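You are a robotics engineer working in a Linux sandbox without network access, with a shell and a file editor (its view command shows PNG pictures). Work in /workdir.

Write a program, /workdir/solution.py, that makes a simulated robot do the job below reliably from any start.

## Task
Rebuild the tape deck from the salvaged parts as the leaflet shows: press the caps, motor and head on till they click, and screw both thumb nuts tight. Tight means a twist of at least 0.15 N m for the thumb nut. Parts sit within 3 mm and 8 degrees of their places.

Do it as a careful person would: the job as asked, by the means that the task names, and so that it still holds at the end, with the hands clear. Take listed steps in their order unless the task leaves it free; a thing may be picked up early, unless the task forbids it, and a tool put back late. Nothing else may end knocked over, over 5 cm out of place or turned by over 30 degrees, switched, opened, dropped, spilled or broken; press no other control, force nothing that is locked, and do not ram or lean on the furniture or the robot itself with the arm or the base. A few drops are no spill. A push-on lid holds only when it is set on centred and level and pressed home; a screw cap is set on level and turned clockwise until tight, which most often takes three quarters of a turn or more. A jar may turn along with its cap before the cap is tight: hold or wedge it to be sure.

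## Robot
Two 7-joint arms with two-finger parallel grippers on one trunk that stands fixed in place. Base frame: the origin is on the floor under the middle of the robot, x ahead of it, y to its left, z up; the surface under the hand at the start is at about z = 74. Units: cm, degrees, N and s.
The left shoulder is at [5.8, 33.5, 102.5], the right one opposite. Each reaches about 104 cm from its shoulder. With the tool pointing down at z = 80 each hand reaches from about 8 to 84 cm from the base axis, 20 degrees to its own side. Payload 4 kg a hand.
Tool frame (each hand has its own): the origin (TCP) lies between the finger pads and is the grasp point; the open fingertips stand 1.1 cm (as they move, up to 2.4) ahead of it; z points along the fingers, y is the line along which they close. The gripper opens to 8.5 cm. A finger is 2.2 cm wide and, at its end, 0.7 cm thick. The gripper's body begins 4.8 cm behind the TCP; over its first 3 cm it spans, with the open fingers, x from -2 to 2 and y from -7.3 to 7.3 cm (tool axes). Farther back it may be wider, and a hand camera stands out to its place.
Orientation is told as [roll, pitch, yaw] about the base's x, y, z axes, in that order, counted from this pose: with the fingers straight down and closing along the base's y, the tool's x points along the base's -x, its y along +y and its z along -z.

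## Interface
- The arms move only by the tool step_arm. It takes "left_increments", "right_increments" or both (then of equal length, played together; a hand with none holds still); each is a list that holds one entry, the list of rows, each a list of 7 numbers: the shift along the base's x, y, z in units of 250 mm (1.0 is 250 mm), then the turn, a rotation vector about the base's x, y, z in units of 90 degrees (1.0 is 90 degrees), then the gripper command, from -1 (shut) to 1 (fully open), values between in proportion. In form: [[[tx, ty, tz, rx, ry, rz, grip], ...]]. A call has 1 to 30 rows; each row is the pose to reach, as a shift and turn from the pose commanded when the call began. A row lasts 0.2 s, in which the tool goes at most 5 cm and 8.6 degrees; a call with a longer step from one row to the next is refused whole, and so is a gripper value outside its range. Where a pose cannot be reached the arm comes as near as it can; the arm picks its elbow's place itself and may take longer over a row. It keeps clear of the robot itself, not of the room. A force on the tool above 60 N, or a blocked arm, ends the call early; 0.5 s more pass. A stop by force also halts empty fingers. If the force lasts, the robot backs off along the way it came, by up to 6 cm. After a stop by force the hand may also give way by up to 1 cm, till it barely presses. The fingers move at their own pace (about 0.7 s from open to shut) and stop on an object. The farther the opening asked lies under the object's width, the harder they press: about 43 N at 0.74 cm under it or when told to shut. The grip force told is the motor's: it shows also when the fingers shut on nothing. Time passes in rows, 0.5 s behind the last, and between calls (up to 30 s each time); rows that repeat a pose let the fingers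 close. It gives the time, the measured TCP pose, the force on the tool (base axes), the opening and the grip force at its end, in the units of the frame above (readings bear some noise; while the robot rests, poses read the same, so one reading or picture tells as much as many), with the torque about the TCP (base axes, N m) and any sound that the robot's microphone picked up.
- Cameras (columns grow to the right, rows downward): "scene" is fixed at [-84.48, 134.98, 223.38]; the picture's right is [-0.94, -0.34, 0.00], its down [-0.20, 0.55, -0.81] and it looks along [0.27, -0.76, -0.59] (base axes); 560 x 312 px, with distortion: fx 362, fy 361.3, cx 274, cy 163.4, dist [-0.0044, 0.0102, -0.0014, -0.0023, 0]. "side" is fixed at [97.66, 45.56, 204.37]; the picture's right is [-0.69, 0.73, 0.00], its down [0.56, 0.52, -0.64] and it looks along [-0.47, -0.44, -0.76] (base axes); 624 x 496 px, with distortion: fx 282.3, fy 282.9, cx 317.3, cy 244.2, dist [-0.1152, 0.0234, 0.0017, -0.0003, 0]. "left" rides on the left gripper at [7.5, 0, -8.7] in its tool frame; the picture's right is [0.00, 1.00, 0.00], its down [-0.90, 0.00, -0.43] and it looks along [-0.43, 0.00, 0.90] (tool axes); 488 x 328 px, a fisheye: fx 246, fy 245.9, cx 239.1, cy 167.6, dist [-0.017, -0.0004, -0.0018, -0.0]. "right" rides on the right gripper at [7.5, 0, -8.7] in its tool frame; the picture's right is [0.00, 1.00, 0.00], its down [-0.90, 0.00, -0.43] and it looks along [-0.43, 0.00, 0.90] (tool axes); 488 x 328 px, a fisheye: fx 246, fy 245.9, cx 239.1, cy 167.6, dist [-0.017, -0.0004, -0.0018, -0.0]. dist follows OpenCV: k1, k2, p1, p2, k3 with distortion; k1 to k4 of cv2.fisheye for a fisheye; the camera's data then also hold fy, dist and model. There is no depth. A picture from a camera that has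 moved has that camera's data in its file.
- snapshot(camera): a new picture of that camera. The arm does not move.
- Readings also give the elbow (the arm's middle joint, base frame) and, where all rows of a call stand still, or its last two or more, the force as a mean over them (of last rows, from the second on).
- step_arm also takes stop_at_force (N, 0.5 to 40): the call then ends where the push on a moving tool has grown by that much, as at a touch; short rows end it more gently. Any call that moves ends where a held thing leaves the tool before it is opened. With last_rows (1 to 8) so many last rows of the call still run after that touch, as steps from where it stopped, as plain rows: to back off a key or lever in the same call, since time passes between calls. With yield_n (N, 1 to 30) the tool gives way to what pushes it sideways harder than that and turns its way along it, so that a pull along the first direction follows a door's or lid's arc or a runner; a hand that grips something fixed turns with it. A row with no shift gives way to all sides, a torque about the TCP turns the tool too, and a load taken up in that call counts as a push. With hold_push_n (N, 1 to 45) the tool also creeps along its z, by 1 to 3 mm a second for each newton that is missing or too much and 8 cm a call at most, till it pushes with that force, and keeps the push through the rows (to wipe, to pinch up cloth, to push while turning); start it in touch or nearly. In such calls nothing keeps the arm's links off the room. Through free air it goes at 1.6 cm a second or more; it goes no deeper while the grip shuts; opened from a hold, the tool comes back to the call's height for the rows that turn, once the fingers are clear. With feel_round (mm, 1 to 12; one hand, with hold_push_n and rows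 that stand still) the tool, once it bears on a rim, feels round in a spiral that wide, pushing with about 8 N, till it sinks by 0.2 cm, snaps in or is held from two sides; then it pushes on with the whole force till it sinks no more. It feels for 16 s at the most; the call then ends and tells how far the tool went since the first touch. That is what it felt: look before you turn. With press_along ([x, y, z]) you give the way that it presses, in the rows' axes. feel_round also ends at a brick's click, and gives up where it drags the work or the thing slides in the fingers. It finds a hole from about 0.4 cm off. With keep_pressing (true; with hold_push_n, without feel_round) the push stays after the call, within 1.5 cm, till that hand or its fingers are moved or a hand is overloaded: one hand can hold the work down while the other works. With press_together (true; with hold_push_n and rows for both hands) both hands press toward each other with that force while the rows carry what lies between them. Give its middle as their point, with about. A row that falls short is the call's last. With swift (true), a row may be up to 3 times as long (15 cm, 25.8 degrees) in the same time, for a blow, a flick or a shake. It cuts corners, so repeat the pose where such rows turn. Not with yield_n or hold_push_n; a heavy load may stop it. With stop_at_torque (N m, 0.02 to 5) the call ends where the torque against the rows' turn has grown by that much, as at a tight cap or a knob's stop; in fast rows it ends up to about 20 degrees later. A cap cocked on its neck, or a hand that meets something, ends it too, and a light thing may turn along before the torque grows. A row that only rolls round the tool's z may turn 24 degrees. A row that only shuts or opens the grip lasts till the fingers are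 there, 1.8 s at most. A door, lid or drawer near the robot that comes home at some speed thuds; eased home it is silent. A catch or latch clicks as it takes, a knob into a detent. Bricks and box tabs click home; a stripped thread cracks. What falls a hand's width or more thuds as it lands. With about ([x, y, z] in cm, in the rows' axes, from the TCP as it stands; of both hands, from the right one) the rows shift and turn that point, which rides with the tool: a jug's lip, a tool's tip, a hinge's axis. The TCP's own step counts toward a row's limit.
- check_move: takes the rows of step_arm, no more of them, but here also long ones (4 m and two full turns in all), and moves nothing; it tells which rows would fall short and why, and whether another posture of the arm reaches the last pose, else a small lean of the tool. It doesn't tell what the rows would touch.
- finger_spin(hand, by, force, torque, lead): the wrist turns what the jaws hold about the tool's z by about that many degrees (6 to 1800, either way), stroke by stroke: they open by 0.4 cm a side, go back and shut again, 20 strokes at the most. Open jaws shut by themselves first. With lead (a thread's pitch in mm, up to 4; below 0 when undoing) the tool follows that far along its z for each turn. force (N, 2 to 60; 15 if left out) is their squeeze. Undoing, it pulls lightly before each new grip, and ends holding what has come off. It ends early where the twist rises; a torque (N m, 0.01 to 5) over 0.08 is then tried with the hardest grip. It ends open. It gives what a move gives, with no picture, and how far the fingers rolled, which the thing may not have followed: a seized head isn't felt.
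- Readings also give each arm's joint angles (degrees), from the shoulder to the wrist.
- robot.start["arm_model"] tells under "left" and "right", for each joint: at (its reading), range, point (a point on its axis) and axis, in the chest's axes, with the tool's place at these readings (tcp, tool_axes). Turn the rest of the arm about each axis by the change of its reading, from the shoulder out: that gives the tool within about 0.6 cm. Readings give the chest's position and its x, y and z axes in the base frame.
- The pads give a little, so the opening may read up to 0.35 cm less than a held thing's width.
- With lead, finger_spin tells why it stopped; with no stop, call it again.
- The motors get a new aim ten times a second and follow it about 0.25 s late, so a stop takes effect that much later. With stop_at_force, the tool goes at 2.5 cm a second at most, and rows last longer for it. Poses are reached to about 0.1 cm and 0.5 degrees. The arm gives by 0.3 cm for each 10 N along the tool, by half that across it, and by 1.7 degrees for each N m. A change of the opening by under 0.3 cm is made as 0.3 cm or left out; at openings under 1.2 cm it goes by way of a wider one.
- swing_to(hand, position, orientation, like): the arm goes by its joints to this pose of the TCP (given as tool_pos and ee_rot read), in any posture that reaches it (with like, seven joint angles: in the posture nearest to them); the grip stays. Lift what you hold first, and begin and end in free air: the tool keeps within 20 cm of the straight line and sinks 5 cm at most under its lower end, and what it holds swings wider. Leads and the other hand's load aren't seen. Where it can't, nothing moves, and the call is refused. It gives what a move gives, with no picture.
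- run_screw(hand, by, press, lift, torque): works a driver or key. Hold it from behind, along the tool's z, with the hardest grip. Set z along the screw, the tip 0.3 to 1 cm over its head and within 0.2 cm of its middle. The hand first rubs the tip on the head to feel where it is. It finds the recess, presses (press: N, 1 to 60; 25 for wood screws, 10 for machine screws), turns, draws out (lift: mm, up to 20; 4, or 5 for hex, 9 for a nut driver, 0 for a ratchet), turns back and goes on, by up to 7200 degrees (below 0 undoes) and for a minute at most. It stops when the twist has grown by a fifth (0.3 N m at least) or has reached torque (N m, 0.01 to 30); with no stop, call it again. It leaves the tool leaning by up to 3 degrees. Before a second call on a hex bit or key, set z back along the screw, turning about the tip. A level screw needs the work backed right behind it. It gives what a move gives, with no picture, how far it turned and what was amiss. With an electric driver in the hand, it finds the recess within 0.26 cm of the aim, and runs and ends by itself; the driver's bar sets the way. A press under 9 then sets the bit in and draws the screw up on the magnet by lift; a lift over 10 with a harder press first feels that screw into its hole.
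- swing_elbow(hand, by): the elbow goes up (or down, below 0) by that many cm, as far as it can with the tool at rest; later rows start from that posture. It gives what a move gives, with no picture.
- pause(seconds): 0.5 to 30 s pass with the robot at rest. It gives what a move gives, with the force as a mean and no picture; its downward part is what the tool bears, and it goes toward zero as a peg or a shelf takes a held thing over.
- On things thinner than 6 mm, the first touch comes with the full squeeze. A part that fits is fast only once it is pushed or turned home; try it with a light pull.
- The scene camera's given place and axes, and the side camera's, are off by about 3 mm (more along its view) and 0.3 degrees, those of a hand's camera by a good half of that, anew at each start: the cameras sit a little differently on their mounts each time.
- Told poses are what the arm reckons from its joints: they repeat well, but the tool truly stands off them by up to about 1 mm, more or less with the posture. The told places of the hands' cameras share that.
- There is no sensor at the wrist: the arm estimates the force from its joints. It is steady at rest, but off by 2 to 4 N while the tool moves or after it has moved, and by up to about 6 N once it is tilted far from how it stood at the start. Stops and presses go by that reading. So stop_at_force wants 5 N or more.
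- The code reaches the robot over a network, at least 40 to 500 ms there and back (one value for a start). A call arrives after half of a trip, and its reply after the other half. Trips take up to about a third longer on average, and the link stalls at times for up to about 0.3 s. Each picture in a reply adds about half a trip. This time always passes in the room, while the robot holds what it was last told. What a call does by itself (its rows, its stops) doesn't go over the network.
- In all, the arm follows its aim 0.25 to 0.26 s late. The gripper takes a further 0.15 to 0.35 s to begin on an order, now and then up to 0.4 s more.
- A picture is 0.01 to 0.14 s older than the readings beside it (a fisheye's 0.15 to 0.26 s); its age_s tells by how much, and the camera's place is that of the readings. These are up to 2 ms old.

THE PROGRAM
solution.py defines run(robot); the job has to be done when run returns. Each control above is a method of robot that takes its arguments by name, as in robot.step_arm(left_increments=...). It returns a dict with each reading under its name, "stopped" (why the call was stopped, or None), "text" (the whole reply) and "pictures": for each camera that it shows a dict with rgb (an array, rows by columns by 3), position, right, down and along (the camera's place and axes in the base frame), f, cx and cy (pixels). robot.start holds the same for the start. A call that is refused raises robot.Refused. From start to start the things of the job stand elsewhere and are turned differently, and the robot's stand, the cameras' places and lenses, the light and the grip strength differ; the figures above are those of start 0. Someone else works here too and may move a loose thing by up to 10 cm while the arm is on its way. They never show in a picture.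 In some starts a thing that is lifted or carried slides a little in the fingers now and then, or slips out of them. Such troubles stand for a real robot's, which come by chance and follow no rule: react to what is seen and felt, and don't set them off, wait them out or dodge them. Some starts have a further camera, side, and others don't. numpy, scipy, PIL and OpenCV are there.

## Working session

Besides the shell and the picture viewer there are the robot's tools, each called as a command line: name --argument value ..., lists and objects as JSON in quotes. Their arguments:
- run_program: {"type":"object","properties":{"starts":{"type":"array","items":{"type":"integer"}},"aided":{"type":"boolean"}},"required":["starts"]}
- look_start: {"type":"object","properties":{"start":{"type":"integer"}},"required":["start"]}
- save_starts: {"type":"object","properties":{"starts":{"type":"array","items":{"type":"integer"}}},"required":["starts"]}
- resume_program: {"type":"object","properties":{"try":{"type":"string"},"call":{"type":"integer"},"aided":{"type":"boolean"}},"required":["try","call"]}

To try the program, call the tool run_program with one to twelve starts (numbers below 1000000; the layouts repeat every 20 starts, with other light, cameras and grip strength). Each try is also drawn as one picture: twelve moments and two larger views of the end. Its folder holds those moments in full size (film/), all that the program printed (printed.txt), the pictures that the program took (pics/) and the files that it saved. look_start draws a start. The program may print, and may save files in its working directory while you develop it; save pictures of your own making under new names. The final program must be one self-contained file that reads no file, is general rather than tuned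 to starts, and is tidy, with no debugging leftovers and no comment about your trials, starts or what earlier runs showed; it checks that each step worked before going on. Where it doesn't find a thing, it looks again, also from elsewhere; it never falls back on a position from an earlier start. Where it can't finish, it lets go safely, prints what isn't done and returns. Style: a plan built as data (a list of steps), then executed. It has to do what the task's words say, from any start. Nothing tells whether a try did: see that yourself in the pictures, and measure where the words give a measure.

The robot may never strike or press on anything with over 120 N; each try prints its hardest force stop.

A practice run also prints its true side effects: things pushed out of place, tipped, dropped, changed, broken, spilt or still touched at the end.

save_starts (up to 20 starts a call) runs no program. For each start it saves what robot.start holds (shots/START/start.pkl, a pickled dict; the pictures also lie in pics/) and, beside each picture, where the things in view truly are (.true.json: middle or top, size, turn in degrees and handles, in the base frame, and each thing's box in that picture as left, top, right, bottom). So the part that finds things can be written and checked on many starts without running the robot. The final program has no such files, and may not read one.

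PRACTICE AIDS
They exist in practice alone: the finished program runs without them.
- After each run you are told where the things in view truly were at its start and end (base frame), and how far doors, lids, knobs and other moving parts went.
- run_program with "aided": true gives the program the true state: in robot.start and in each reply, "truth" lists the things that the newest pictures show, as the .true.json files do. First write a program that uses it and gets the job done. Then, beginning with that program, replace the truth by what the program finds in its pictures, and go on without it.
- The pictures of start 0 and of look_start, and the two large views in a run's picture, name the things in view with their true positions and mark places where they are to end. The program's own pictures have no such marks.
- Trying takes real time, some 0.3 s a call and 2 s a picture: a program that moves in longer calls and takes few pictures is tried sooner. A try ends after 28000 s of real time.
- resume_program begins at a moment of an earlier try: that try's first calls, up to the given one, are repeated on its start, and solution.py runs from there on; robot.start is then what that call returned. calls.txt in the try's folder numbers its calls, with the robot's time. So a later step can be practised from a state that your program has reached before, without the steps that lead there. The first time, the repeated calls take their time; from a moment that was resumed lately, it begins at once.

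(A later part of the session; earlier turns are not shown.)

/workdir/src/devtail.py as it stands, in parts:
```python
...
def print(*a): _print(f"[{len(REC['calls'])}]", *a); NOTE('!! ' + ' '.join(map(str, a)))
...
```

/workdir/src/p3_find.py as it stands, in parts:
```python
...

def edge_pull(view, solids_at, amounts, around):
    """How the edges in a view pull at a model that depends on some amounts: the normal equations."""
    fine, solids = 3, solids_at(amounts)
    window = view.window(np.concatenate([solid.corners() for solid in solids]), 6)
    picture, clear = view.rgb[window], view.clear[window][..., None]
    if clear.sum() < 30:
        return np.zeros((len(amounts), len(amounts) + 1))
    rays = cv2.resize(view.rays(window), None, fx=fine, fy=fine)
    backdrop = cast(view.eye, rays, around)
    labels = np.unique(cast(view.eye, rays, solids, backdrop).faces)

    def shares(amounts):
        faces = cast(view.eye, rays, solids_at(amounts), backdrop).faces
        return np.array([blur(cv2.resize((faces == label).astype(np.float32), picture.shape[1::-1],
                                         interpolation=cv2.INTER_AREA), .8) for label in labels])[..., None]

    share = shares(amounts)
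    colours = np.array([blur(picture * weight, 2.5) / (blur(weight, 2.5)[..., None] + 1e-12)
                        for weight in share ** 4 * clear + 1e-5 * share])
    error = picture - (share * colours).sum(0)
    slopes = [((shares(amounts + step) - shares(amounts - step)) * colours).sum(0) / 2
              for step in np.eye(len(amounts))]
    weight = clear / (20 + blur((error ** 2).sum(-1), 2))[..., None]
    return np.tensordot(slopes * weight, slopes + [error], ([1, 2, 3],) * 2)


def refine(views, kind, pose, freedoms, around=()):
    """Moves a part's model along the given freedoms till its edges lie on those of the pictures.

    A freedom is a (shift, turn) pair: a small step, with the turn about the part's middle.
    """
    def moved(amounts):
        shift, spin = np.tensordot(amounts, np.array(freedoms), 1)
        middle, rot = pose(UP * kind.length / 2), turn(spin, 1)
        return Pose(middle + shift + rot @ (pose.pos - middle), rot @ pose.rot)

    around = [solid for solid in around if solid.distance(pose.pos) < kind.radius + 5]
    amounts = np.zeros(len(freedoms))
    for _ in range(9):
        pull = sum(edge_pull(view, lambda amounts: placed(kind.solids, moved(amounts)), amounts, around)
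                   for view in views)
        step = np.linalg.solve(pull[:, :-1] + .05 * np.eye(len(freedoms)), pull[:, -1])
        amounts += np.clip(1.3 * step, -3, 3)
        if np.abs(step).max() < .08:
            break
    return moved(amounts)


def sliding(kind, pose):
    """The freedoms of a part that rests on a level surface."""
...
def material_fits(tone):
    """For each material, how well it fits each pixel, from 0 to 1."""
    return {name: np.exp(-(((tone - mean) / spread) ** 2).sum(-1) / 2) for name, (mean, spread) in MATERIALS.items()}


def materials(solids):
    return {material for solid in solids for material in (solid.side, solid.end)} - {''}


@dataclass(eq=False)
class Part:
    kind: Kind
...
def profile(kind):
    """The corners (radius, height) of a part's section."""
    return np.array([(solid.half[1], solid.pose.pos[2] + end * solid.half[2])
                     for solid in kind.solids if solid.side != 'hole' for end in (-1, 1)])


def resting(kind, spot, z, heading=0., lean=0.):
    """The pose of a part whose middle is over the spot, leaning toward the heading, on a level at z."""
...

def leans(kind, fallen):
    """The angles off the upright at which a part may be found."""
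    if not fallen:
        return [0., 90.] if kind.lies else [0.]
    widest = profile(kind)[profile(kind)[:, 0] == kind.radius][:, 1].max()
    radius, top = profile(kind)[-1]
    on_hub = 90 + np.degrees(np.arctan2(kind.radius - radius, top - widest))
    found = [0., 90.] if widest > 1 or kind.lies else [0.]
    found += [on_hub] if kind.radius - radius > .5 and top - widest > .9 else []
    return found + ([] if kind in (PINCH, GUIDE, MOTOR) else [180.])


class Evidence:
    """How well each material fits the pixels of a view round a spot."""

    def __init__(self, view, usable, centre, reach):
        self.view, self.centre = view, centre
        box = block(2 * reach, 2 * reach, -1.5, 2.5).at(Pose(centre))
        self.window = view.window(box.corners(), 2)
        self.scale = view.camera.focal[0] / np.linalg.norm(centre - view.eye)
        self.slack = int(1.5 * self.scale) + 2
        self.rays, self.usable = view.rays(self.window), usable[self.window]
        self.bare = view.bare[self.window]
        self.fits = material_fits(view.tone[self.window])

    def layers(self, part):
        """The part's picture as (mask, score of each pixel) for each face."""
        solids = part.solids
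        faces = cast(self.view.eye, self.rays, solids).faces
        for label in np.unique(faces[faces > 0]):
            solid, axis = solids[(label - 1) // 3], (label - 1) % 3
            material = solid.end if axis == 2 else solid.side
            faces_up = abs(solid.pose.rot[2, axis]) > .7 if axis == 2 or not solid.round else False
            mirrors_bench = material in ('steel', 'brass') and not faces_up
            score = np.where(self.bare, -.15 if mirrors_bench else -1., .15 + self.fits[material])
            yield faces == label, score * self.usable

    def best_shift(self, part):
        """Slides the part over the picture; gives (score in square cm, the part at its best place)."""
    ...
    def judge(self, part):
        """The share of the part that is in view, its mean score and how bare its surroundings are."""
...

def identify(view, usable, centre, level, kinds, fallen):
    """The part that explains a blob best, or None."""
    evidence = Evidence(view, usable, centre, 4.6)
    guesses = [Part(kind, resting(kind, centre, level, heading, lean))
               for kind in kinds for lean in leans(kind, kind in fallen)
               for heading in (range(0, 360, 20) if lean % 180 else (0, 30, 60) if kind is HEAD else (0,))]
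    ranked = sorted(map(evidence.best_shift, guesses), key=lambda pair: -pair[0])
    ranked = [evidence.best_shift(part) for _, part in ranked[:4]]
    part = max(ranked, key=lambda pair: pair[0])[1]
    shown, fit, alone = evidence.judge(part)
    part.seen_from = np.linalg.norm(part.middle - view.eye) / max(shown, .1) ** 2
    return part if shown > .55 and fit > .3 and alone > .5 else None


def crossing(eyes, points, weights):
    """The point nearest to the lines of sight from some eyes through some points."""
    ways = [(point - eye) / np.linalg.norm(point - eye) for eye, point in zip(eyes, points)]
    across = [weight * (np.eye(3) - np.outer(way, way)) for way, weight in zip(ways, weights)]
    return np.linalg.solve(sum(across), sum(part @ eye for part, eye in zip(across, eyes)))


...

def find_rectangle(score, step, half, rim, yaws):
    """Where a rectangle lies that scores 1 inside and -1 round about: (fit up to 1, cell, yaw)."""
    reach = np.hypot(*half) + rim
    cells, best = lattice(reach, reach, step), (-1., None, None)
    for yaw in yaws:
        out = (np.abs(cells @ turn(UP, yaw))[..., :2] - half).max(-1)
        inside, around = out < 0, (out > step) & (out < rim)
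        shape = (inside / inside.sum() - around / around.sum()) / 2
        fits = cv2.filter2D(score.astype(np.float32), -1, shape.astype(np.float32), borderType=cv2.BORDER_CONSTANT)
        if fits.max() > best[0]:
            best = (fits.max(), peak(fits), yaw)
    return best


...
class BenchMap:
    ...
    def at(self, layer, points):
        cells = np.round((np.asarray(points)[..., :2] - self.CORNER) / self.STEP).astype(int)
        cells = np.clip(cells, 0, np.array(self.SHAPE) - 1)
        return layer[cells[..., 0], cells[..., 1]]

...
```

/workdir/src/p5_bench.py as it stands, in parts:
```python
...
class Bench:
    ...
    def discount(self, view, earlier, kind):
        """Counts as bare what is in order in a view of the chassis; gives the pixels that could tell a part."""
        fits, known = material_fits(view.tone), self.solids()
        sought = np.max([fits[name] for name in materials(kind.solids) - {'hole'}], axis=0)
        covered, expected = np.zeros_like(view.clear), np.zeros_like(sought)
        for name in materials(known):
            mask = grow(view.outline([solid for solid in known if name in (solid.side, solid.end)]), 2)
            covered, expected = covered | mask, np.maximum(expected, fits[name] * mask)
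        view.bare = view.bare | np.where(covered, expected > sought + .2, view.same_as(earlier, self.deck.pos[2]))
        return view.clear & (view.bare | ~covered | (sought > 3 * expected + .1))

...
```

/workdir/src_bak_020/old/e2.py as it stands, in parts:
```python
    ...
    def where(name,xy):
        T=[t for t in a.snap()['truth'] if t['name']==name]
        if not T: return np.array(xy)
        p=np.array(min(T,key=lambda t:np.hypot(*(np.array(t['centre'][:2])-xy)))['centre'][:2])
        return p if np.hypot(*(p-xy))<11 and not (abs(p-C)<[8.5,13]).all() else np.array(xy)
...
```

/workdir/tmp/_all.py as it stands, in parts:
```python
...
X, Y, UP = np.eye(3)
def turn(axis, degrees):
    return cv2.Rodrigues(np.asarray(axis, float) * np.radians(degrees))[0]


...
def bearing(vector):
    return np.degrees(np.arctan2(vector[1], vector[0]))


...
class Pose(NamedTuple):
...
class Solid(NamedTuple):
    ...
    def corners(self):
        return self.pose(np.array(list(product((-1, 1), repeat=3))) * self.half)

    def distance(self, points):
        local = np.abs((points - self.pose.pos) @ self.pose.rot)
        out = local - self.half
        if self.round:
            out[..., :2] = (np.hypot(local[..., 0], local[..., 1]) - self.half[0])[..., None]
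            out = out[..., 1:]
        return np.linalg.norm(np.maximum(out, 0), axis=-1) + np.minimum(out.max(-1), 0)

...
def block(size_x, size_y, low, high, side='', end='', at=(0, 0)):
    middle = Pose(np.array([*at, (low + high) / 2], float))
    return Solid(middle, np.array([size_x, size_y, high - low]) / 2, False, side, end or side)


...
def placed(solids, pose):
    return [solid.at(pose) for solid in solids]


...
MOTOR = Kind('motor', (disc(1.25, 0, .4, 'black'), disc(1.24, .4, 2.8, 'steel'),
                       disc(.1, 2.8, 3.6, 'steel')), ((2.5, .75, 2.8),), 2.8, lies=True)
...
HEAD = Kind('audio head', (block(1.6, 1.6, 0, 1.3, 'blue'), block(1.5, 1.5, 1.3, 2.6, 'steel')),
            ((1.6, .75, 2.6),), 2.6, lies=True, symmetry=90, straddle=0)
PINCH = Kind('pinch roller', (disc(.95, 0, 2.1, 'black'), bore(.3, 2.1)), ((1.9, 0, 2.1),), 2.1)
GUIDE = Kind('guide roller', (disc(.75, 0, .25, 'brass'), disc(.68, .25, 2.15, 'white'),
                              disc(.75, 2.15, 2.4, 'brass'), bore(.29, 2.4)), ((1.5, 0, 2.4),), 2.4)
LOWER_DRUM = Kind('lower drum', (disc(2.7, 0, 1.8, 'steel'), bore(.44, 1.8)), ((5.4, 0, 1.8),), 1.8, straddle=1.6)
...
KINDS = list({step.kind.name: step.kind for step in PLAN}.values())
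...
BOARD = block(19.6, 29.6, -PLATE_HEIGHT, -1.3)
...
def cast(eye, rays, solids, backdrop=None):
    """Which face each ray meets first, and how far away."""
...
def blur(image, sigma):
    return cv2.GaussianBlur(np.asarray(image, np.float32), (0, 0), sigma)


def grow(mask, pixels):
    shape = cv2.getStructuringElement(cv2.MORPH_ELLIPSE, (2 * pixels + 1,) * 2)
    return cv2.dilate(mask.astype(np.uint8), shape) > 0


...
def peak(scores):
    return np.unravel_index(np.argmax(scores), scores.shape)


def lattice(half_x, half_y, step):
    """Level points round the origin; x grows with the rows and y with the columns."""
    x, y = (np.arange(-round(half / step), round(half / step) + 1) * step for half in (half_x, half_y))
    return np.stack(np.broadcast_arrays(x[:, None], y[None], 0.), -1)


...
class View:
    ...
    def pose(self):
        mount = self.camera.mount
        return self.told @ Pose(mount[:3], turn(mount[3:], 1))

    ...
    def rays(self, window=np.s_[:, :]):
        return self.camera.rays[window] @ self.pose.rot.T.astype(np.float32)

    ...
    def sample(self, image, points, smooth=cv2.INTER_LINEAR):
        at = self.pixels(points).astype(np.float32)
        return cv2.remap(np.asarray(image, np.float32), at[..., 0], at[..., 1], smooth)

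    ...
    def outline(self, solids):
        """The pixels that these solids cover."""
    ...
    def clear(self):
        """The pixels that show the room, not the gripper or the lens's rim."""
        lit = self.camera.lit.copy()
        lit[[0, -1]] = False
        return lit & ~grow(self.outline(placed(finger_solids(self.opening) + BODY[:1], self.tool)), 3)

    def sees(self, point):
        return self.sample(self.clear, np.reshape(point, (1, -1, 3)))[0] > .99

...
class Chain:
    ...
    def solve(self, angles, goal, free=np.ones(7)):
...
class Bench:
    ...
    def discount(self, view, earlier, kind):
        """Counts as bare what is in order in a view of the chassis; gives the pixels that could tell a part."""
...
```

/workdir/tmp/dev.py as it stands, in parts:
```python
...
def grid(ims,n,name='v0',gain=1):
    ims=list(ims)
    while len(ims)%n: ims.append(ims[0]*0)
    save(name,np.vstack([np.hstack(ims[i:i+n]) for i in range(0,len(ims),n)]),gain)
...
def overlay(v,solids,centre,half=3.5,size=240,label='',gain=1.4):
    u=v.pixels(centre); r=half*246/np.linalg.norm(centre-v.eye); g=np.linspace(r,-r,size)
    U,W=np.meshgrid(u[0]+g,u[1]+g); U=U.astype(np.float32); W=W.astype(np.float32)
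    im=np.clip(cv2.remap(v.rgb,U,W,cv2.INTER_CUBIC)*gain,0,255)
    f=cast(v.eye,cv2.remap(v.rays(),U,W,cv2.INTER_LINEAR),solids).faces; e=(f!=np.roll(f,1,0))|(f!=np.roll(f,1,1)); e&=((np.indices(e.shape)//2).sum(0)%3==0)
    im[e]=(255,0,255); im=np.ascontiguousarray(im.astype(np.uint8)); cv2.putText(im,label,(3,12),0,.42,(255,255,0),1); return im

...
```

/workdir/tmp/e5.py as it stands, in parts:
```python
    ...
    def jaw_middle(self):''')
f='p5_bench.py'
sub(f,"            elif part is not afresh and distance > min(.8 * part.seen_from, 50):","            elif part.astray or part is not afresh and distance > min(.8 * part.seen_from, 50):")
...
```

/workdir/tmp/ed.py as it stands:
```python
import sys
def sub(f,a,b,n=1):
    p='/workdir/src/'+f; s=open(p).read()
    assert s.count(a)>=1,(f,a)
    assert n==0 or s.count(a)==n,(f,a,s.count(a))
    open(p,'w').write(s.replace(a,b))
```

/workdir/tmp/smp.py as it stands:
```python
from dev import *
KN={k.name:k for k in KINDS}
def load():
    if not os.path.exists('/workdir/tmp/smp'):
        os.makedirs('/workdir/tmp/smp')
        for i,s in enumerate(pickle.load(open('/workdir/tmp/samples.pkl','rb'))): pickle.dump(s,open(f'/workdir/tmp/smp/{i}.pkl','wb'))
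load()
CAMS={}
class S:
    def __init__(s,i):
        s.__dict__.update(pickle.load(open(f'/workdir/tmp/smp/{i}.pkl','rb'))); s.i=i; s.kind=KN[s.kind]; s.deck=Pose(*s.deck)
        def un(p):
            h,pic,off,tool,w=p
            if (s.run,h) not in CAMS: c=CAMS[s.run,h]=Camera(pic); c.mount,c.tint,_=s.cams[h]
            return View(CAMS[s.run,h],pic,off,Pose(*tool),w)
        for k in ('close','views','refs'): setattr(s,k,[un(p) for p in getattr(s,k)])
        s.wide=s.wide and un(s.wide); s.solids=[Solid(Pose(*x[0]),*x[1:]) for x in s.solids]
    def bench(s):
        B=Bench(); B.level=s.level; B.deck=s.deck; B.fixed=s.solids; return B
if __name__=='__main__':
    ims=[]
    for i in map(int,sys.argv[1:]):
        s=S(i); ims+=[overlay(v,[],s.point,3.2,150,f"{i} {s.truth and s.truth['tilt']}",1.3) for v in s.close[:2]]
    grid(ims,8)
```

View /workdir/tmp/v0.png

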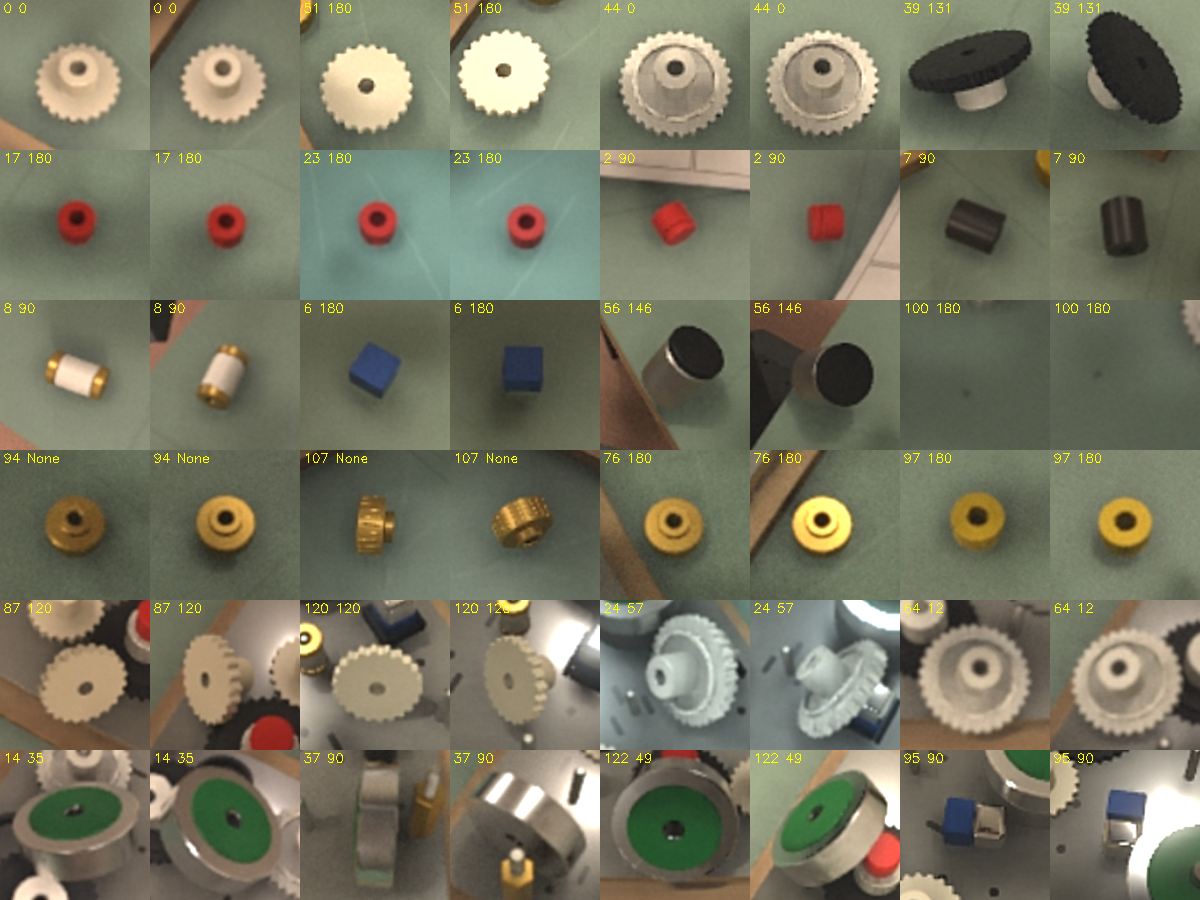

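```bash
cd /workdir/tmp && python3 - <<'EOF'
from ed import sub
s=open('/workdir/src/p3_find.py').read()
a=s.index('def edge_pull'); b=s.index('def refine')
s=s[:a]+'''class Overlay:
    """Lays models over the part of a view round some points, among the known solids there."""

    def __init__(self, view, points, around):
        window = view.window(points, 6)
        self.picture, self.clear, self.eye = view.rgb[window], view.clear[window][..., None], view.eye
        self.empty = self.clear.sum() < 30
        if not self.empty:
            self.rays = cv2.resize(view.rays(window), None, fx=3, fy=3)
            self.backdrop = cast(self.eye, self.rays, around)

    def shares(self, solids, labels=None):
        """The faces that show, and how much of each pixel each of them covers."""
        faces = cast(self.eye, self.rays, solids, self.backdrop).faces
        labels = np.unique(faces) if labels is None else labels
        masks = [cv2.resize((faces == label).astype(np.float32), self.picture.shape[1::-1],
                            interpolation=cv2.INTER_AREA) for label in labels]
        return labels, np.array([blur(mask, .8) for mask in masks])[..., None]

    def paint(self, solids):
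        """Gives each face the smooth colours of the picture there: (faces, colours, what is left over)."""
        labels, share = self.shares(solids)
        colours = np.array([blur(self.picture * weight, 2.5) / (blur(weight, 2.5)[..., None] + 1e-12)
                            for weight in share ** 4 * self.clear + 1e-5 * share])
        return labels, colours, self.picture - (share * colours).sum(0)

    def misfit(self, solids):
        """How much of the picture's edges a model leaves unexplained."""
        if self.empty:
            return 0.
        return (np.log(60 + (self.paint(solids)[2] ** 2).sum(-1, keepdims=True)) * self.clear).sum()

    def pull(self, solids_at, amounts):
        """How the picture's edges pull at a model that depends on some amounts: the normal equations."""
        if self.empty:
            return np.zeros((len(amounts), len(amounts) + 1))
        labels, colours, error = self.paint(solids_at(amounts))
        slopes = [((self.shares(solids_at(amounts + step), labels)[1]
                    - self.shares(solids_at(amounts - step), labels)[1]) * colours).sum(0) / 2
                  for step in np.eye(len(amounts))]
        weight = self.clear / (20 + blur((error ** 2).sum(-1), 2))[..., None]
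        return np.tensordot(slopes * weight, slopes + [error], ([1, 2, 3],) * 2)


'''+s[b:]
s=s.replace('''        pull = sum(edge_pull(view, lambda amounts: placed(kind.solids, moved(amounts)), amounts, around)
                   for view in views)
''','''        corners = np.concatenate([solid.corners() for solid in solids_at(amounts)])
        pull = sum(Overlay(view, corners, around).pull(solids_at, amounts) for view in views)
''').replace('''    around = [solid for solid in around if solid.distance(pose.pos) < kind.radius + 5]
''','''    def solids_at(amounts):
        return placed(kind.solids, moved(amounts))

    around = [solid for solid in around if solid.distance(pose.pos) < kind.radius + 5]
''')
a=s.index('def leans'); b=s.index('class Evidence')
s=s[:a]+'''def leans(kind, fallen):
    """The angles off the upright at which a part may rest on a level."""
    if not fallen:
        return [0., 90.] if kind.lies else [0.]
    radius, top = profile(kind)[-1]
    shoulder = profile(kind)[profile(kind)[:, 0] > kind.radius - .1][:, 1].max()
    found = [0., 90.] if shoulder > 1 else [0.]
    if top - shoulder > .7:                         # on its rim and its hub
        found.append(90 + np.degrees(np.arctan2(kind.radius - radius, top - shoulder)))
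    return found + ([] if kind in (PINCH, GUIDE, LOWER_DRUM, MOTOR) else [180.])


'''+s[b:]
s=s.replace('''    def layers(self, part):
        """The part's picture as (mask, score of each pixel) for each face."""
        solids = part.solids
        faces = cast(self.view.eye, self.rays, solids).faces
''','''    def layers(self, part, around=()):
        """The part's picture as (mask, score of each pixel) for each face."""
        solids, eye = part.solids, self.view.eye
        faces = cast(eye, self.rays, solids, cast(eye, self.rays, around)).faces
''')
open('/workdir/src/p3_find.py','w').write(s)
EOF
cat > loc.py <<'EOF'
from smp import *
import multiprocessing as mp
def attitudes(kind, leans, step):
    return [(h, l) for l in leans for h in (range(0, 360, step) if l % 180 else (0, 30, 60) if kind is HEAD else (0,))]
def candidates(sights, kind, centre, levels, around, free):
    views=[v for v,_ in sights]
    evidence = [Evidence(view, usable, centre, kind.radius + 2.5) for view, usable in sights]
    def settled(part):
        scores, shifted = zip(*(each.best_shift(part) for each in evidence))
        weights=np.maximum(scores,.01); middles=[each.middle for each in shifted]
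        middle = crossing([view.eye for view in views], middles, weights) if part.astray else np.average(middles,0,weights)
        part=Part(kind, part.pose.shifted(middle - part.middle), 30, part.astray)
        return material(part,around), part
    def material(part, around):
        return sum(score[mask].sum()/e.scale**2 for e in evidence for mask, score in e.layers(part,around))
    def best(guesses, count):
        for keep in (3*count, count):
            guesses = [part for _, part in sorted(map(settled, guesses), key=lambda pair: -pair[0])[:keep]]
        return guesses
    out=[]
    for level in levels:
        for lean in leans(kind, True):
            gs=[Part(kind, resting(kind, centre, level, h, l)) for h,l in attitudes(kind,[lean],20)]
            for p in best(gs, 2 if lean%180 else 1):
                for q in [p]+([Part(kind,resting(kind,p.middle,level,bearing(p.pose.rot[:,2])+180,90))] if lean==90 else []):
                    q.pose=refine(views,kind,q.pose,sliding(kind,q.pose),around); out.append(q)
    if free:
        still=np.zeros(3)
        for band in ((0,18,36),(54,72,90),(108,126),(144,162,180)):
            gs=[Part(kind, resting(kind, centre, 0, h, l)) for h,l in attitudes(kind,band,24)]
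            gs=[Part(kind, g.pose.shifted(centre-g.middle),astray=True) for g in gs]
            for p in best(gs,2):
                freedoms = [(.04 * axis, still) for axis in (X, Y, UP)] + [(still, 2 * p.pose.rot[:, a]) for a in range(2+(kind is HEAD))]
                p.pose=refine(views,kind,p.pose,freedoms,around); out.append(p)
    pts=np.concatenate([s.corners() for p in out for s in p.solids])
    ovs=[Overlay(v,pts,around) for v in views]; base=[o.misfit([]) for o in ovs]; res=[]
    for p in out:
        skin=p.pose(np.concatenate([s.skin(.3) for s in kind.solids if s.side!='hole']))
        gap=min([skin[:,2].min()-levels[0]]+[s.distance(skin).min() for s in around])
        res.append(dict(pose=tuple(p.pose),lean=p.lean,astray=p.astray,gap=gap,mat=material(p,around),z=p.middle[2],mid=p.middle,
            edge=sum((b-o.misfit(p.solids))/e.scale for b,o,e in zip(base,ovs,evidence)), judge=[e.judge(p) for e in evidence]))
    return res
def one(i):
    s=S(i); t=time.time(); B=s.bench(); kind=s.kind
    if s.views: sights=[(v,B.discount(v,e,kind)) for v,e in zip(s.views,s.refs)]
    else: sights=[(v,v.clear&~grow(v.outline(s.solids),2)) for v in s.close]
    if len(sights)<2: return i,None
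    places=np.concatenate([lattice(3.6,3.6,.3)+(*s.point[:2],s.level+z) for z in np.arange(.6,9 if s.views else 3,.4)])
    votes=0
    for view, usable in sights:
        fits = material_fits(view.tone)
        likely = np.where(view.bare, -.2, np.max([fits[name] for name in materials(kind.solids) - {'hole'}], 0))
        votes += view.sample(blur(likely * usable, 7 * kind.radius), places)
    centre=places[peak(votes)]
    sights=[(v,u) for v,u in sights if v.sees(centre)[0]]
    around=[x for x in s.solids if x.distance(centre)<kind.radius+4]
    if len(sights)<2: return i,None
    r=candidates(sights,kind,centre,[s.level]+[s.deck.pos[2]]*bool(s.views),around,bool(s.views))
    return i,dict(res=r,kind=kind.name,truth=s.truth,deck=bool(s.views),centre=centre,point=s.point,t=time.time()-t,n=len(sights))
if __name__=='__main__':
    ids=[int(x) for x in sys.argv[1:]] or range(124)
    R=pickle.load(open('loc.pkl','rb')) if os.path.exists('loc.pkl') else {}
    with mp.Pool(2) as P: R.update(P.map(one,ids,1))
    pickle.dump(R,open('loc.pkl','wb'))
EOF
cat > locrep.py <<'EOF'
from dev import *
R=pickle.load(open('loc.pkl','rb'))
mode=sys.argv[1]; A=float(sys.argv[2]) if len(sys.argv)>2 else 1
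def total(c): return (c['edge']+A*c['mat'])*(.9 if c['astray'] else 1)*np.exp(-max(0,abs(c['gap'])-.2))
for i,r in R.items():
    if not r or r['deck']!=(mode=='d'): continue
    cs=sorted(r['res'],key=lambda c:-total(c)); T=r['truth']; b=cs[0]
    ax=lambda c:c['pose'][1][:,2]
    o=next((c for c in cs if ax(c)@ax(b)<.9),b)
    tl=T and T['tilt']; sym=r['kind'] in('pinch roller','guide roller','lower drum')
    ok='?' if not T else 'ok' if (abs(b['lean']-tl)<8 or sym and abs(180-b['lean']-tl)<8) and np.linalg.norm(b['mid']-T['centre'])<.6 else 'BAD'
    if ok=='ok' and total(o)<.85*total(b) and len(sys.argv)<4: continue
    f=lambda c:f"{c['lean']:.0f}{'*'*c['astray']} e{c['edge']:.0f} m{c['mat']:.1f} g{c['gap']:.1f}"
    print(i,r['kind'][:9],tl,ok,'|',f(b),'|',f(o),'|',T and f"{np.linalg.norm(b['mid']-T['centre']):.1f}",f"{r['t']:.0f}s")
EOF
time timeout 570 python3 loc.py $(python3 -c "
import pickle
print(*[i for i in range(124) if not pickle.load(open(f'smp/{i}.pkl','rb'))['views']])") && python3 locrep.py b 3
```

```text
2 reel cap 90 ok | 90 e60 m6.6 g0.0 | 90 e58 m6.7 g0.0 | 0.1 1s
7 pinch rol 90 ok | 90 e110 m8.9 g0.0 | 90 e110 m8.9 g0.0 | 0.1 1s
8 guide rol 90 ok | 90 e98 m7.2 g0.0 | 90 e98 m7.2 g0.0 | 0.1 1s
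9 guide rol 90 ok | 90 e85 m7.5 g0.0 | 90 e85 m7.5 g0.0 | 0.1 1s
20 guide rol 90 ok | 90 e131 m7.3 g0.0 | 90 e131 m7.3 g0.0 | 0.1 2s
28 reel cap None ? | 90 e80 m6.4 g0.0 | 90 e79 m6.5 g0.0 | None 1s
29 reel cap 90 ok | 90 e79 m6.5 g0.0 | 90 e79 m6.4 g0.0 | 0.0 1s
31 guide rol 90 ok | 90 e100 m7.1 g0.0 | 90 e100 m7.1 g0.0 | 0.1 1s
32 guide rol 90 ok | 90 e10 m0.0 g-1.1 | 90 e10 m-0.0 g-1.1 | 0.2 2s
34 drum cap 0 ok | 0 e140 m11.8 g0.0 | 180 e139 m10.7 g0.0 | 0.1 1s
41 reel cap 90 ok | 90 e99 m6.9 g0.0 | 90 e99 m6.9 g0.0 | 0.1 1s
42 reel cap 0 ok | 0 e131 m6.8 g0.0 | 180 e129 m6.2 g0.0 | 0.1 1s
48 drum cap 90 ok | 90 e94 m9.3 g0.0 | 90 e91 m9.3 g0.0 | 0.0 2s
50 thumb nut None ? | 180 e283 m13.2 g-0.0 | 0 e169 m13.2 g0.0 | None 2s
55 reel cap None ? | 0 e100 m7.4 g0.0 | 180 e99 m6.7 g-0.0 | None 1s
59 pinch rol 90 ok | 90 e82 m8.7 g0.0 | 90 e82 m8.7 g0.0 | 0.1 2s
61 thumb nut None ? | 0 e326 m10.5 g0.0 | 180 e245 m9.9 g0.0 | None 2s
63 reel cap 90 ok | 90 e115 m6.2 g0.0 | 90 e114 m6.2 g0.0 | 0.1 1s
69 reel cap 90 ok | 90 e92 m6.7 g0.0 | 90 e91 m6.8 g0.0 | 0.1 1s
70 reel cap 90 BAD | 90 e1 m-0.2 g-1.2 | 90 e1 m-0.2 g-1.2 | 0.8 1s
71 pinch rol 90 ok | 90 e104 m8.7 g0.0 | 90 e104 m8.7 g0.0 | 0.2 1s
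72 guide rol 90 ok | 90 e99 m7.4 g0.0 | 90 e99 m7.4 g0.0 | 0.1 2s
83 guide rol 90 ok | 90 e108 m7.1 g0.0 | 90 e108 m7.1 g0.0 | 0.1 2s
86 thumb nut None ? | 0 e218 m13.6 g-0.0 | 180 e185 m13.0 g0.0 | None 1s
92 guide rol 90 ok | 90 e96 m7.7 g0.0 | 90 e96 m7.7 g0.0 | 0.1 1s
93 thumb nut None ? | 180 e206 m12.4 g0.0 | 0 e124 m12.1 g-0.0 | None 2s
94 thumb nut None ? | 180 e132 m13.0 g0.0 | 0 e67 m12.2 g-0.0 | None 1s
99 reel cap 90 ok | 90 e64 m6.7 g0.0 | 90 e64 m6.8 g0.0 | 0.0 1s
100 motor 180 BAD | 90 e36 m21.3 g0.0 | 0 e22 m20.8 g-0.0 | 5.2 8s
103 pinch rol 90 ok | 90 e101 m9.4 g0.0 | 90 e101 m9.4 g0.0 | 0.2 1s
106 drum cap 87 ok | 90 e82 m8.7 g0.0 | 90 e79 m8.7 g0.0 | 0.0 2s
107 thumb nut None ? | 90 e35 m8.8 g0.0 | 90 e19 m8.2 g0.0 | None 3s
108 thumb nut None ? | 90 e40 m9.9 g0.0 | 90 e30 m9.6 g0.0 | None 3s
110 reel cap 90 BAD | 180 e36 m0.4 g-0.4 | 0 e36 m0.4 g-0.4 | 6.0 1s
114 motor 179 BAD | 90 e30 m4.7 g0.0 | 90 e20 m7.0 g0.0 | 2.4 5s
real	3m26.100s
user	6m46.559s
sys	0m1.104s
```

```bash
cd /workdir/tmp && time timeout 575 python3 loc.py $(python3 -c "
import pickle
print(*[i for i in range(124) if pickle.load(open(f'smp/{i}.pkl','rb'))['views']][:18])"); python3 locrep.py d 3 all
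```

```text
3 reel cap 90 BAD | 180 e22 m3.2 g0.0 | 90 e19 m3.5 g0.0 | 0.3 3s
4 motor 90 ok | 90 e100 m11.7 g0.0 | 90 e73 m6.0 g0.0 | 0.1 8s
13 reel tabl 11 ok | 11* e1090 m71.1 g0.1 | 54* e390 m47.4 g-0.6 | 0.1 91s
14 upper dru 35 ok | 35* e780 m75.0 g-0.1 | 90 e152 m39.1 g-0.2 | 0.2 110s
15 drum cap 0 ok | 0 e266 m17.7 g0.0 | 180 e265 m16.0 g0.0 | 0.1 10s
22 idler gea 0 ok | 0 e444 m39.1 g0.0 | 120 e170 m32.4 g0.0 | 0.1 18s
24 cam gear 57 BAD | 32* e105 m10.9 g-0.3 | 143* e87 m12.1 g0.0 | 2.1 80s
25 thumb nut None ? | 180 e324 m15.1 g0.0 | 0 e183 m14.8 g0.0 | None 9s
27 reel tabl 130 ok | 128 e264 m25.4 g0.0 | 50* e261 m17.9 g0.2 | 0.2 46s
36 reel tabl 130 BAD | 42* e254 m11.7 g-0.6 | 136* e261 m15.1 g-0.7 | 1.6 49s
37 upper dru 90 ok | 90 e186 m37.4 g0.0 | 90 e136 m30.0 g0.0 | 0.2 81s
38 thumb nut None ? | 0 e377 m17.8 g-0.1 | 180 e304 m16.9 g-0.0 | None 24s
49 thumb nut None ? | 180 e277 m17.1 g-0.0 | 0 e167 m16.5 g0.0 | None 14s
52 guide rol 90 ok | 90 e122 m9.7 g0.0 | 90 e122 m9.6 g0.0 | 0.1 17s
53 upper dru 28 ok | 28* e1053 m60.4 g-0.1 | 0 e229 m39.1 g0.0 | 0.1 88s
64 cam gear 12 ok | 12* e515 m50.6 g0.2 | 133 e226 m44.6 g-0.2 | 0.3 63s
76 thumb nut 180 ok | 180 e255 m20.7 g0.0 | 0 e130 m20.1 g0.0 | 0.1 16s
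real	6m7.793s
user	12m7.990s
sys	0m1.060s
```

```bash
cd /workdir/tmp && python3 - <<'EOF'
from ed import sub
s=open('/workdir/src/p3_find.py').read()
a=s.index('def identify'); b=s.index('def find_rectangle')
s=s[:a]+'''def headings(kind, lean):
    """The ways that a part with this lean may face."""
    return range(0, 360, 20) if lean % 180 else (0, 30, 60) if kind is HEAD else (0,)


def identify(view, usable, centre, level, kinds, fallen):
    """The part that explains a blob best, or None."""
    evidence = Evidence(view, usable, centre, 4.6)
    guesses = [Part(kind, resting(kind, centre, level, heading, lean))
               for kind in kinds for lean in leans(kind, kind in fallen) for heading in headings(kind, lean)]
    ranked = sorted(map(evidence.best_shift, guesses), key=lambda pair: -pair[0])
    ranked = [evidence.best_shift(part) for _, part in ranked[:4]]
    part = max(ranked, key=lambda pair: pair[0])[1]
    shown, fit, alone = evidence.judge(part)
    part.seen_from = np.linalg.norm(part.middle - view.eye) / max(shown, .1) ** 2
    return part if shown > .55 and fit > .3 and alone > .5 else None


def likeliest(sights, kind, places):
    """The place at which several (view, usable pixels) best show the colours of a kind."""
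    votes = 0
    for view, usable in sights:
        likely = np.where(view.bare, -.2, kind_fit(material_fits(view.tone), kind))
        votes += view.sample(blur(likely * usable, 7 * kind.radius), places)
    return places[peak(votes)]


class Locator:
    """Works out from several (view, usable pixels) how a part lies that may have fallen any way up."""

    def __init__(self, sights, kind, centre, around):
        self.kind, self.centre = kind, centre
        self.around = [solid for solid in around if solid.distance(centre) < kind.radius + 4]
        sights = [(view, usable) for view, usable in sights if view.sees(centre)[0]]
        self.evidence = [Evidence(view, usable, centre, kind.radius + 2.5) for view, usable in sights]
        self.views = [view for view, _ in sights[-4:]]
        box = block(*[2 * kind.radius + 3] * 2, -kind.radius - 1, kind.radius + 1).at(Pose(centre))
        self.overlays = [Overlay(view, box.corners(), self.around) for view in self.views]
        self.unexplained = [overlay.misfit([]) for overlay in self.overlays]

    def slid(self, part):
        """The part where the colours of all views put it; one that rests on a level stays on it."""
        scores, shifted = zip(*(evidence.best_shift(part) for evidence in self.evidence))
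        middles, weights = np.array([each.middle for each in shifted]), np.maximum(scores, 1e-3)
        middle = np.average(middles, 0, weights)
        if part.astray:
            sights = middles - [evidence.view.eye for evidence in self.evidence]
            across = [weight * (np.eye(3) - np.outer(way, way) / (way @ way)) for way, weight in zip(sights, weights)]
            middle = np.linalg.solve(sum(across), sum(map(np.matmul, across, middles)))
        return Part(self.kind, part.pose.shifted(middle - part.middle), 30, part.astray)

    def colour_score(self, part):
        return sum(score[mask].sum() / evidence.scale ** 2
                   for evidence in self.evidence for mask, score in evidence.layers(part, self.around))

    def edge_score(self, part):
        gains = [before - overlay.misfit(part.solids) for overlay, before in zip(self.overlays, self.unexplained)]
        return sum(gain * np.linalg.norm(self.centre - view.eye) / view.camera.focal[0]
                   for gain, view in zip(gains, self.views))

    def score(self, part, level):
        """How well a pose explains colours and edges; less if it floats, cuts into things or rests on no level."""
        skin = part.pose(np.concatenate([solid.skin(.3) for solid in self.kind.solids]))
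        gap = min([skin[:, 2].min() - level] + [solid.distance(skin).min() for solid in self.around])
        return (self.edge_score(part) + 3 * self.colour_score(part)) * np.exp(min(0, .2 - abs(gap)) - .1 * part.astray)

    def fitted(self, guesses, count):
        """The few guesses that suit the colours best, laid on to the edges."""
        for keep in (4 * count, count):
            guesses = sorted(map(self.slid, guesses), key=self.colour_score)[-keep:]
        return [self.refined(part) for part in guesses]

    def refined(self, part):
        freedoms = sliding(self.kind, part.pose)
        if part.astray:
            still, axes = np.zeros(3), part.pose.rot.T[:3 if self.kind is HEAD else 2]
            freedoms = [(.04 * axis, still) for axis in (X, Y, UP)] + [(still, 2 * axis) for axis in axes]
        part.pose = refine(self.views, self.kind, part.pose, freedoms, self.around)
        return part

    def best(self, levels):
        """The part, resting on one of the levels (the bench's first) or on other things, or None."""
        kind, centre, found = self.kind, self.centre, []
        if len(self.views) < 2:
            return None
        for level, lean in product(levels, leans(kind, True)):
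            found += self.fitted([Part(kind, resting(kind, centre, level, heading, lean))
                                  for heading in headings(kind, lean)], 2 if lean % 180 else 1)
            if lean == 90:
                turned = resting(kind, found[-1].middle, level, bearing(-found[-1].pose.rot[:, 2]), lean)
                found.append(self.refined(Part(kind, turned, 30)))
        if any(solid.distance(centre) < kind.radius + 1 for solid in self.around):
            for band in ((0, 20), (40, 60), (80, 100), (120, 140), (160, 180)):
                rots = [turn(UP, heading) @ turn(Y, lean) for lean in band for heading in headings(kind, lean)]
                found += self.fitted([Part(kind, Pose(centre - rot[:, 2] * kind.length / 2, rot), astray=True)
                                      for rot in rots], 2)
        self.found = found
        part = max(found, key=lambda part: self.score(part, levels[0]))
        return part


'''+s[b:]
s=s.replace('''@dataclass(eq=False)
class Part:''','''def kind_fit(fits, kind):
    """How well each pixel fits any of a kind's materials."""
    return np.max([fits[name] for name in materials(kind.solids) - {'hole'}], axis=0)


@dataclass(eq=False)
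class Part:''')
s=s.replace("self.view, self.centre = view, centre\n","self.view = view\n")
open('/workdir/src/p3_find.py','w').write(s)
sub('p5_bench.py',"sought = np.max([fits[name] for name in materials(kind.solids) - {'hole'}], axis=0)","sought = kind_fit(fits, kind)")
EOF
cat > loc.py <<'EOF'
from smp import *
import multiprocessing as mp
def one(job):
    i,kname=job; s=S(i); t=time.time(); B=s.bench(); kind=KN.get(kname,s.kind)
    solids=[x for x in s.solids if not (x.round and x.side=='' and abs(x.pose.pos[2]-x.half[2]-s.level)<.01)] if kname is None else s.solids
    on=BOARD.at(s.deck).distance(np.array([*s.point[:2],s.level+.5]))<0 or kname and s.views
    sights=[(v,B.discount(v,e,kind)) for v,e in zip(s.views,s.refs)] if on else []
    local=np.concatenate([lattice(3.6,3.6,.3)+(*s.point[:2],s.level+z) for z in np.arange(.6,9 if on else 3,.4)])
    close=[(v,v.clear&~grow(v.outline(solids),2)) for v in s.close]
    if len(close)<2: return job,None
    centre=likeliest(sights or close,kind,local); sights+=close
    L=Locator(sights,kind,centre,solids); levels=[s.level]+[s.deck.pos[2]]*bool(on)
    p=L.best(levels)
    if p is None: return job,None
    res=[dict(pose=tuple(p.pose),lean=p.lean,astray=p.astray,score=L.score(p,s.level),mat=L.colour_score(p),edge=L.edge_score(p),mid=p.middle,judge=np.array([e.judge(p) for e in L.evidence])) for p in L.found]
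    return job,dict(res=res,kind=kind.name,truth=s.truth,deck=bool(s.views),on=on,centre=centre,t=time.time()-t,n=len(L.views))
if __name__=='__main__':
    ids=[(int(x.split(':')[0]),x.split(':')[1].replace('_',' ') if ':' in x else None) for x in sys.argv[1:]]
    os.makedirs('res',exist_ok=True)
    with mp.Pool(2) as P:
        for job,r in P.imap_unordered(one,ids): pickle.dump((job,r),open(f'res/{job[0]:03d}_{job[1]}.pkl','wb'))
EOF
cat > locrep.py <<'EOF'
from dev import *
KN={k.name:k for k in KINDS}
for f in sorted(glob.glob('res/*.pkl')):
    (i,neg),r=pickle.load(open(f,'rb'))
    if not r or (sys.argv[1]=='n')!=bool(neg) or not neg and r['deck']!=(sys.argv[1]=='d'): continue
    cs=sorted(r['res'],key=lambda c:-c['score']); T=r['truth']; b=cs[0]; k=KN[r['kind']]
    ax=lambda c:c['pose'][1][:,2]
    o=next((c for c in cs if abs(c['lean']-b['lean'])>20),b)
    tl=T and T['tilt']; sym=r['kind'] in('pinch roller','guide roller','lower drum')
    ok='?' if not T else 'ok' if (abs(b['lean']-tl)<8 or sym and abs(180-b['lean']-tl)<8) and np.linalg.norm(b['mid']-T['centre'])<.6 else 'BAD'
    sh,fit,_=b['judge'].T; ef=b['edge']/r['n']/(k.radius+k.length/2)
    if ok!='BAD' and len(sys.argv)>2 and ef>10 and sh@fit/sh.sum()>.4: continue
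    f=lambda c:f"{c['lean']:.0f}{'*'*c['astray']} {c['score']:.0f}"
    print(i,r['kind'][:9],'on'*bool(r['on']),tl,ok,'|',f(b),'|',f(o),f"| edge {ef:.1f} shown {sh.sum():.1f} fit {sh@fit/max(sh.sum(),.01):.2f} {r['t']:.0f}s")
EOF
(time python3 loc.py $(python3 -c "
import pickle
print(*[i for i in range(124) if pickle.load(open(f'smp/{i}.pkl','rb'))['views']])")) > loc.log 2>&1; cat loc.log; python3 locrep.py d
```

```text
Still running in the background as job /tmp/bash_jobs.1000/586a35f5bcff (pid 7954).
```

```bash
cat /tmp/bash_jobs.1000/586a35f5bcff/stdout /tmp/bash_jobs.1000/586a35f5bcff/stderr
```

```text
real	14m36.666s
user	28m31.075s
sys	0m10.541s
3 reel cap  90 ok | 90 107 | 0 57 | edge 20.1 shown 3.0 fit 0.89 2s
4 motor  90 ok | 90 191 | 115* 73 | edge 15.3 shown 3.0 fit 0.72 22s
13 reel tabl on 11 ok | 12* 952 | 128 266 | edge 59.1 shown 5.0 fit 0.73 151s
14 upper dru on 35 ok | 35* 923 | 90 202 | edge 56.7 shown 4.7 fit 0.67 153s
15 drum cap on 0 ok | 0 231 | 180 225 | edge 24.7 shown 5.0 fit 0.80 21s
22 idler gea on 0 ok | 0 487 | 178* 217 | edge 34.8 shown 5.0 fit 0.92 34s
24 cam gear on 57 BAD | 133 91 | 24* 87 | edge 5.3 shown 4.9 fit 0.28 144s
25 thumb nut  None ? | 180 346 | 0 224 | edge 51.0 shown 2.9 fit 0.71 14s
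27 reel tabl  130 ok | 135* 275 | 41* 213 | edge 20.1 shown 2.9 fit 0.61 59s
36 reel tabl  130 BAD | 39* 181 | 15* 138 | edge 16.8 shown 1.3 fit 0.23 73s
37 upper dru on 90 ok | 90 294 | 124* 119 | edge 13.0 shown 4.7 fit 0.49 140s
38 thumb nut on None ? | 0 348 | 177* 280 | edge 36.4 shown 4.9 fit 0.68 40s
49 thumb nut  None ? | 180 336 | 1* 227 | edge 50.4 shown 3.0 fit 0.57 13s
52 guide rol on 90 ok | 90 160 | 118* 99 | edge 16.8 shown 4.0 fit 0.72 26s
53 upper dru on 28 ok | 28* 1016 | 0 351 | edge 67.1 shown 4.9 fit 0.55 155s
64 cam gear on 12 ok | 7* 474 | 133 331 | edge 28.1 shown 4.5 fit 0.74 107s
65 thumb nut on None ? | 90 3 | 0 -1 | edge 0.6 shown 1.0 fit -0.18 11s
76 thumb nut  180 ok | 180 342 | 0 209 | edge 50.5 shown 3.0 fit 0.67 15s
78 idler gea on 0 ok | 0 522 | 180 272 | edge 35.4 shown 6.0 fit 0.91 27s
79 motor  90 ok | 90 132 | 24* 33 | edge 9.2 shown 2.8 fit 0.73 16s
80 guide rol on 0 ok | 0 224 | 167* 185 | edge 25.0 shown 6.0 fit 0.58 25s
85 drum cap  180 ok | 180 288 | 0 223 | edge 47.2 shown 3.0 fit 0.79 6s
87 idler gea on 120 ok | 120 323 | 147* 83 | edge 25.2 shown 4.4 fit 0.74 37s
88 cam gear on None ? | 0 3 | 180 -4 | edge 0.7 shown 2.0 fit -0.99 35s
89 pinch rol on None ? | 103* 13 | 49* 12 | edge 2.4 shown 1.6 fit 0.43 17s
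95 audio hea on 90 ok | 90 166 | 180 80 | edge 14.6 shown 5.8 fit 0.52 23s
96 guide rol on 90 ok | 90 142 | 112* 94 | edge 13.9 shown 5.0 fit 0.64 24s
104 guide rol  90 ok | 90 121 | 0 37 | edge 17.2 shown 2.9 fit 0.63 2s
105 guide rol  90 ok | 90 130 | 0 33 | edge 18.5 shown 3.0 fit 0.64 3s
109 reel tabl on 130 ok | 128 467 | 37* 356 | edge 16.0 shown 5.0 fit 0.80 122s
111 audio hea on 90 ok | 90 145 | 149* 57 | edge 12.6 shown 5.0 fit 0.52 21s
113 reel cap  90 ok | 90 126 | 0 75 | edge 24.7 shown 3.0 fit 0.83 9s
120 idler gea on 120 ok | 122* 288 | 0 130 | edge 23.2 shown 5.0 fit 0.69 41s
121 pinch rol on 0 ok | 0 337 | 165* 190 | edge 36.4 shown 5.0 fit 0.72 19s
122 upper dru on 49 ok | 50* 475 | 121* 90 | edge 29.8 shown 4.5 fit 0.56 87s
```

```bash
cd /workdir/tmp && cat > locshow.py <<'EOF'
from smp import *
import copy
ims=[]
for i in map(int,sys.argv[1:]):
    s=S(i); B=s.bench(); r=pickle.load(open(f'res/{i:03d}_None.pkl','rb'))[1]; b=max(r['res'],key=lambda c:c['score']); print(r['centre'],s.point)
    sol=placed(s.kind.solids,Pose(*b['pose']))
    sights=[(v,B.discount(v,e,s.kind)) for v,e in zip(s.views,s.refs)] if r['on'] else []
    sights=[x for x in sights+[(v,v.clear&~grow(v.outline(s.solids),2)) for v in s.close] if x[0].sees(s.point)[0]]
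    sights=(sights*7)[:7]
    ims+=[overlay(v,sol,s.point,4.5,160,str(i),1.3) for v,u in sights]
    for v,u in sights:
        w=copy.copy(v); f=kind_fit(material_fits(v.tone),s.kind); w.rgb=np.dstack([f*255*u*~v.bare,v.bare*u*150,~u*120]).astype(np.float32); ims.append(overlay(w,[],s.point,4.5,160,'',1))
grid(ims,7)
EOF
python3 locshow.py 24 36
```

```text
[ 56.3  -15.6   79.79] [ 56.  -15.   79.1]
[40.9 21.1 74.6] [41.5 22.6 75.5]
```

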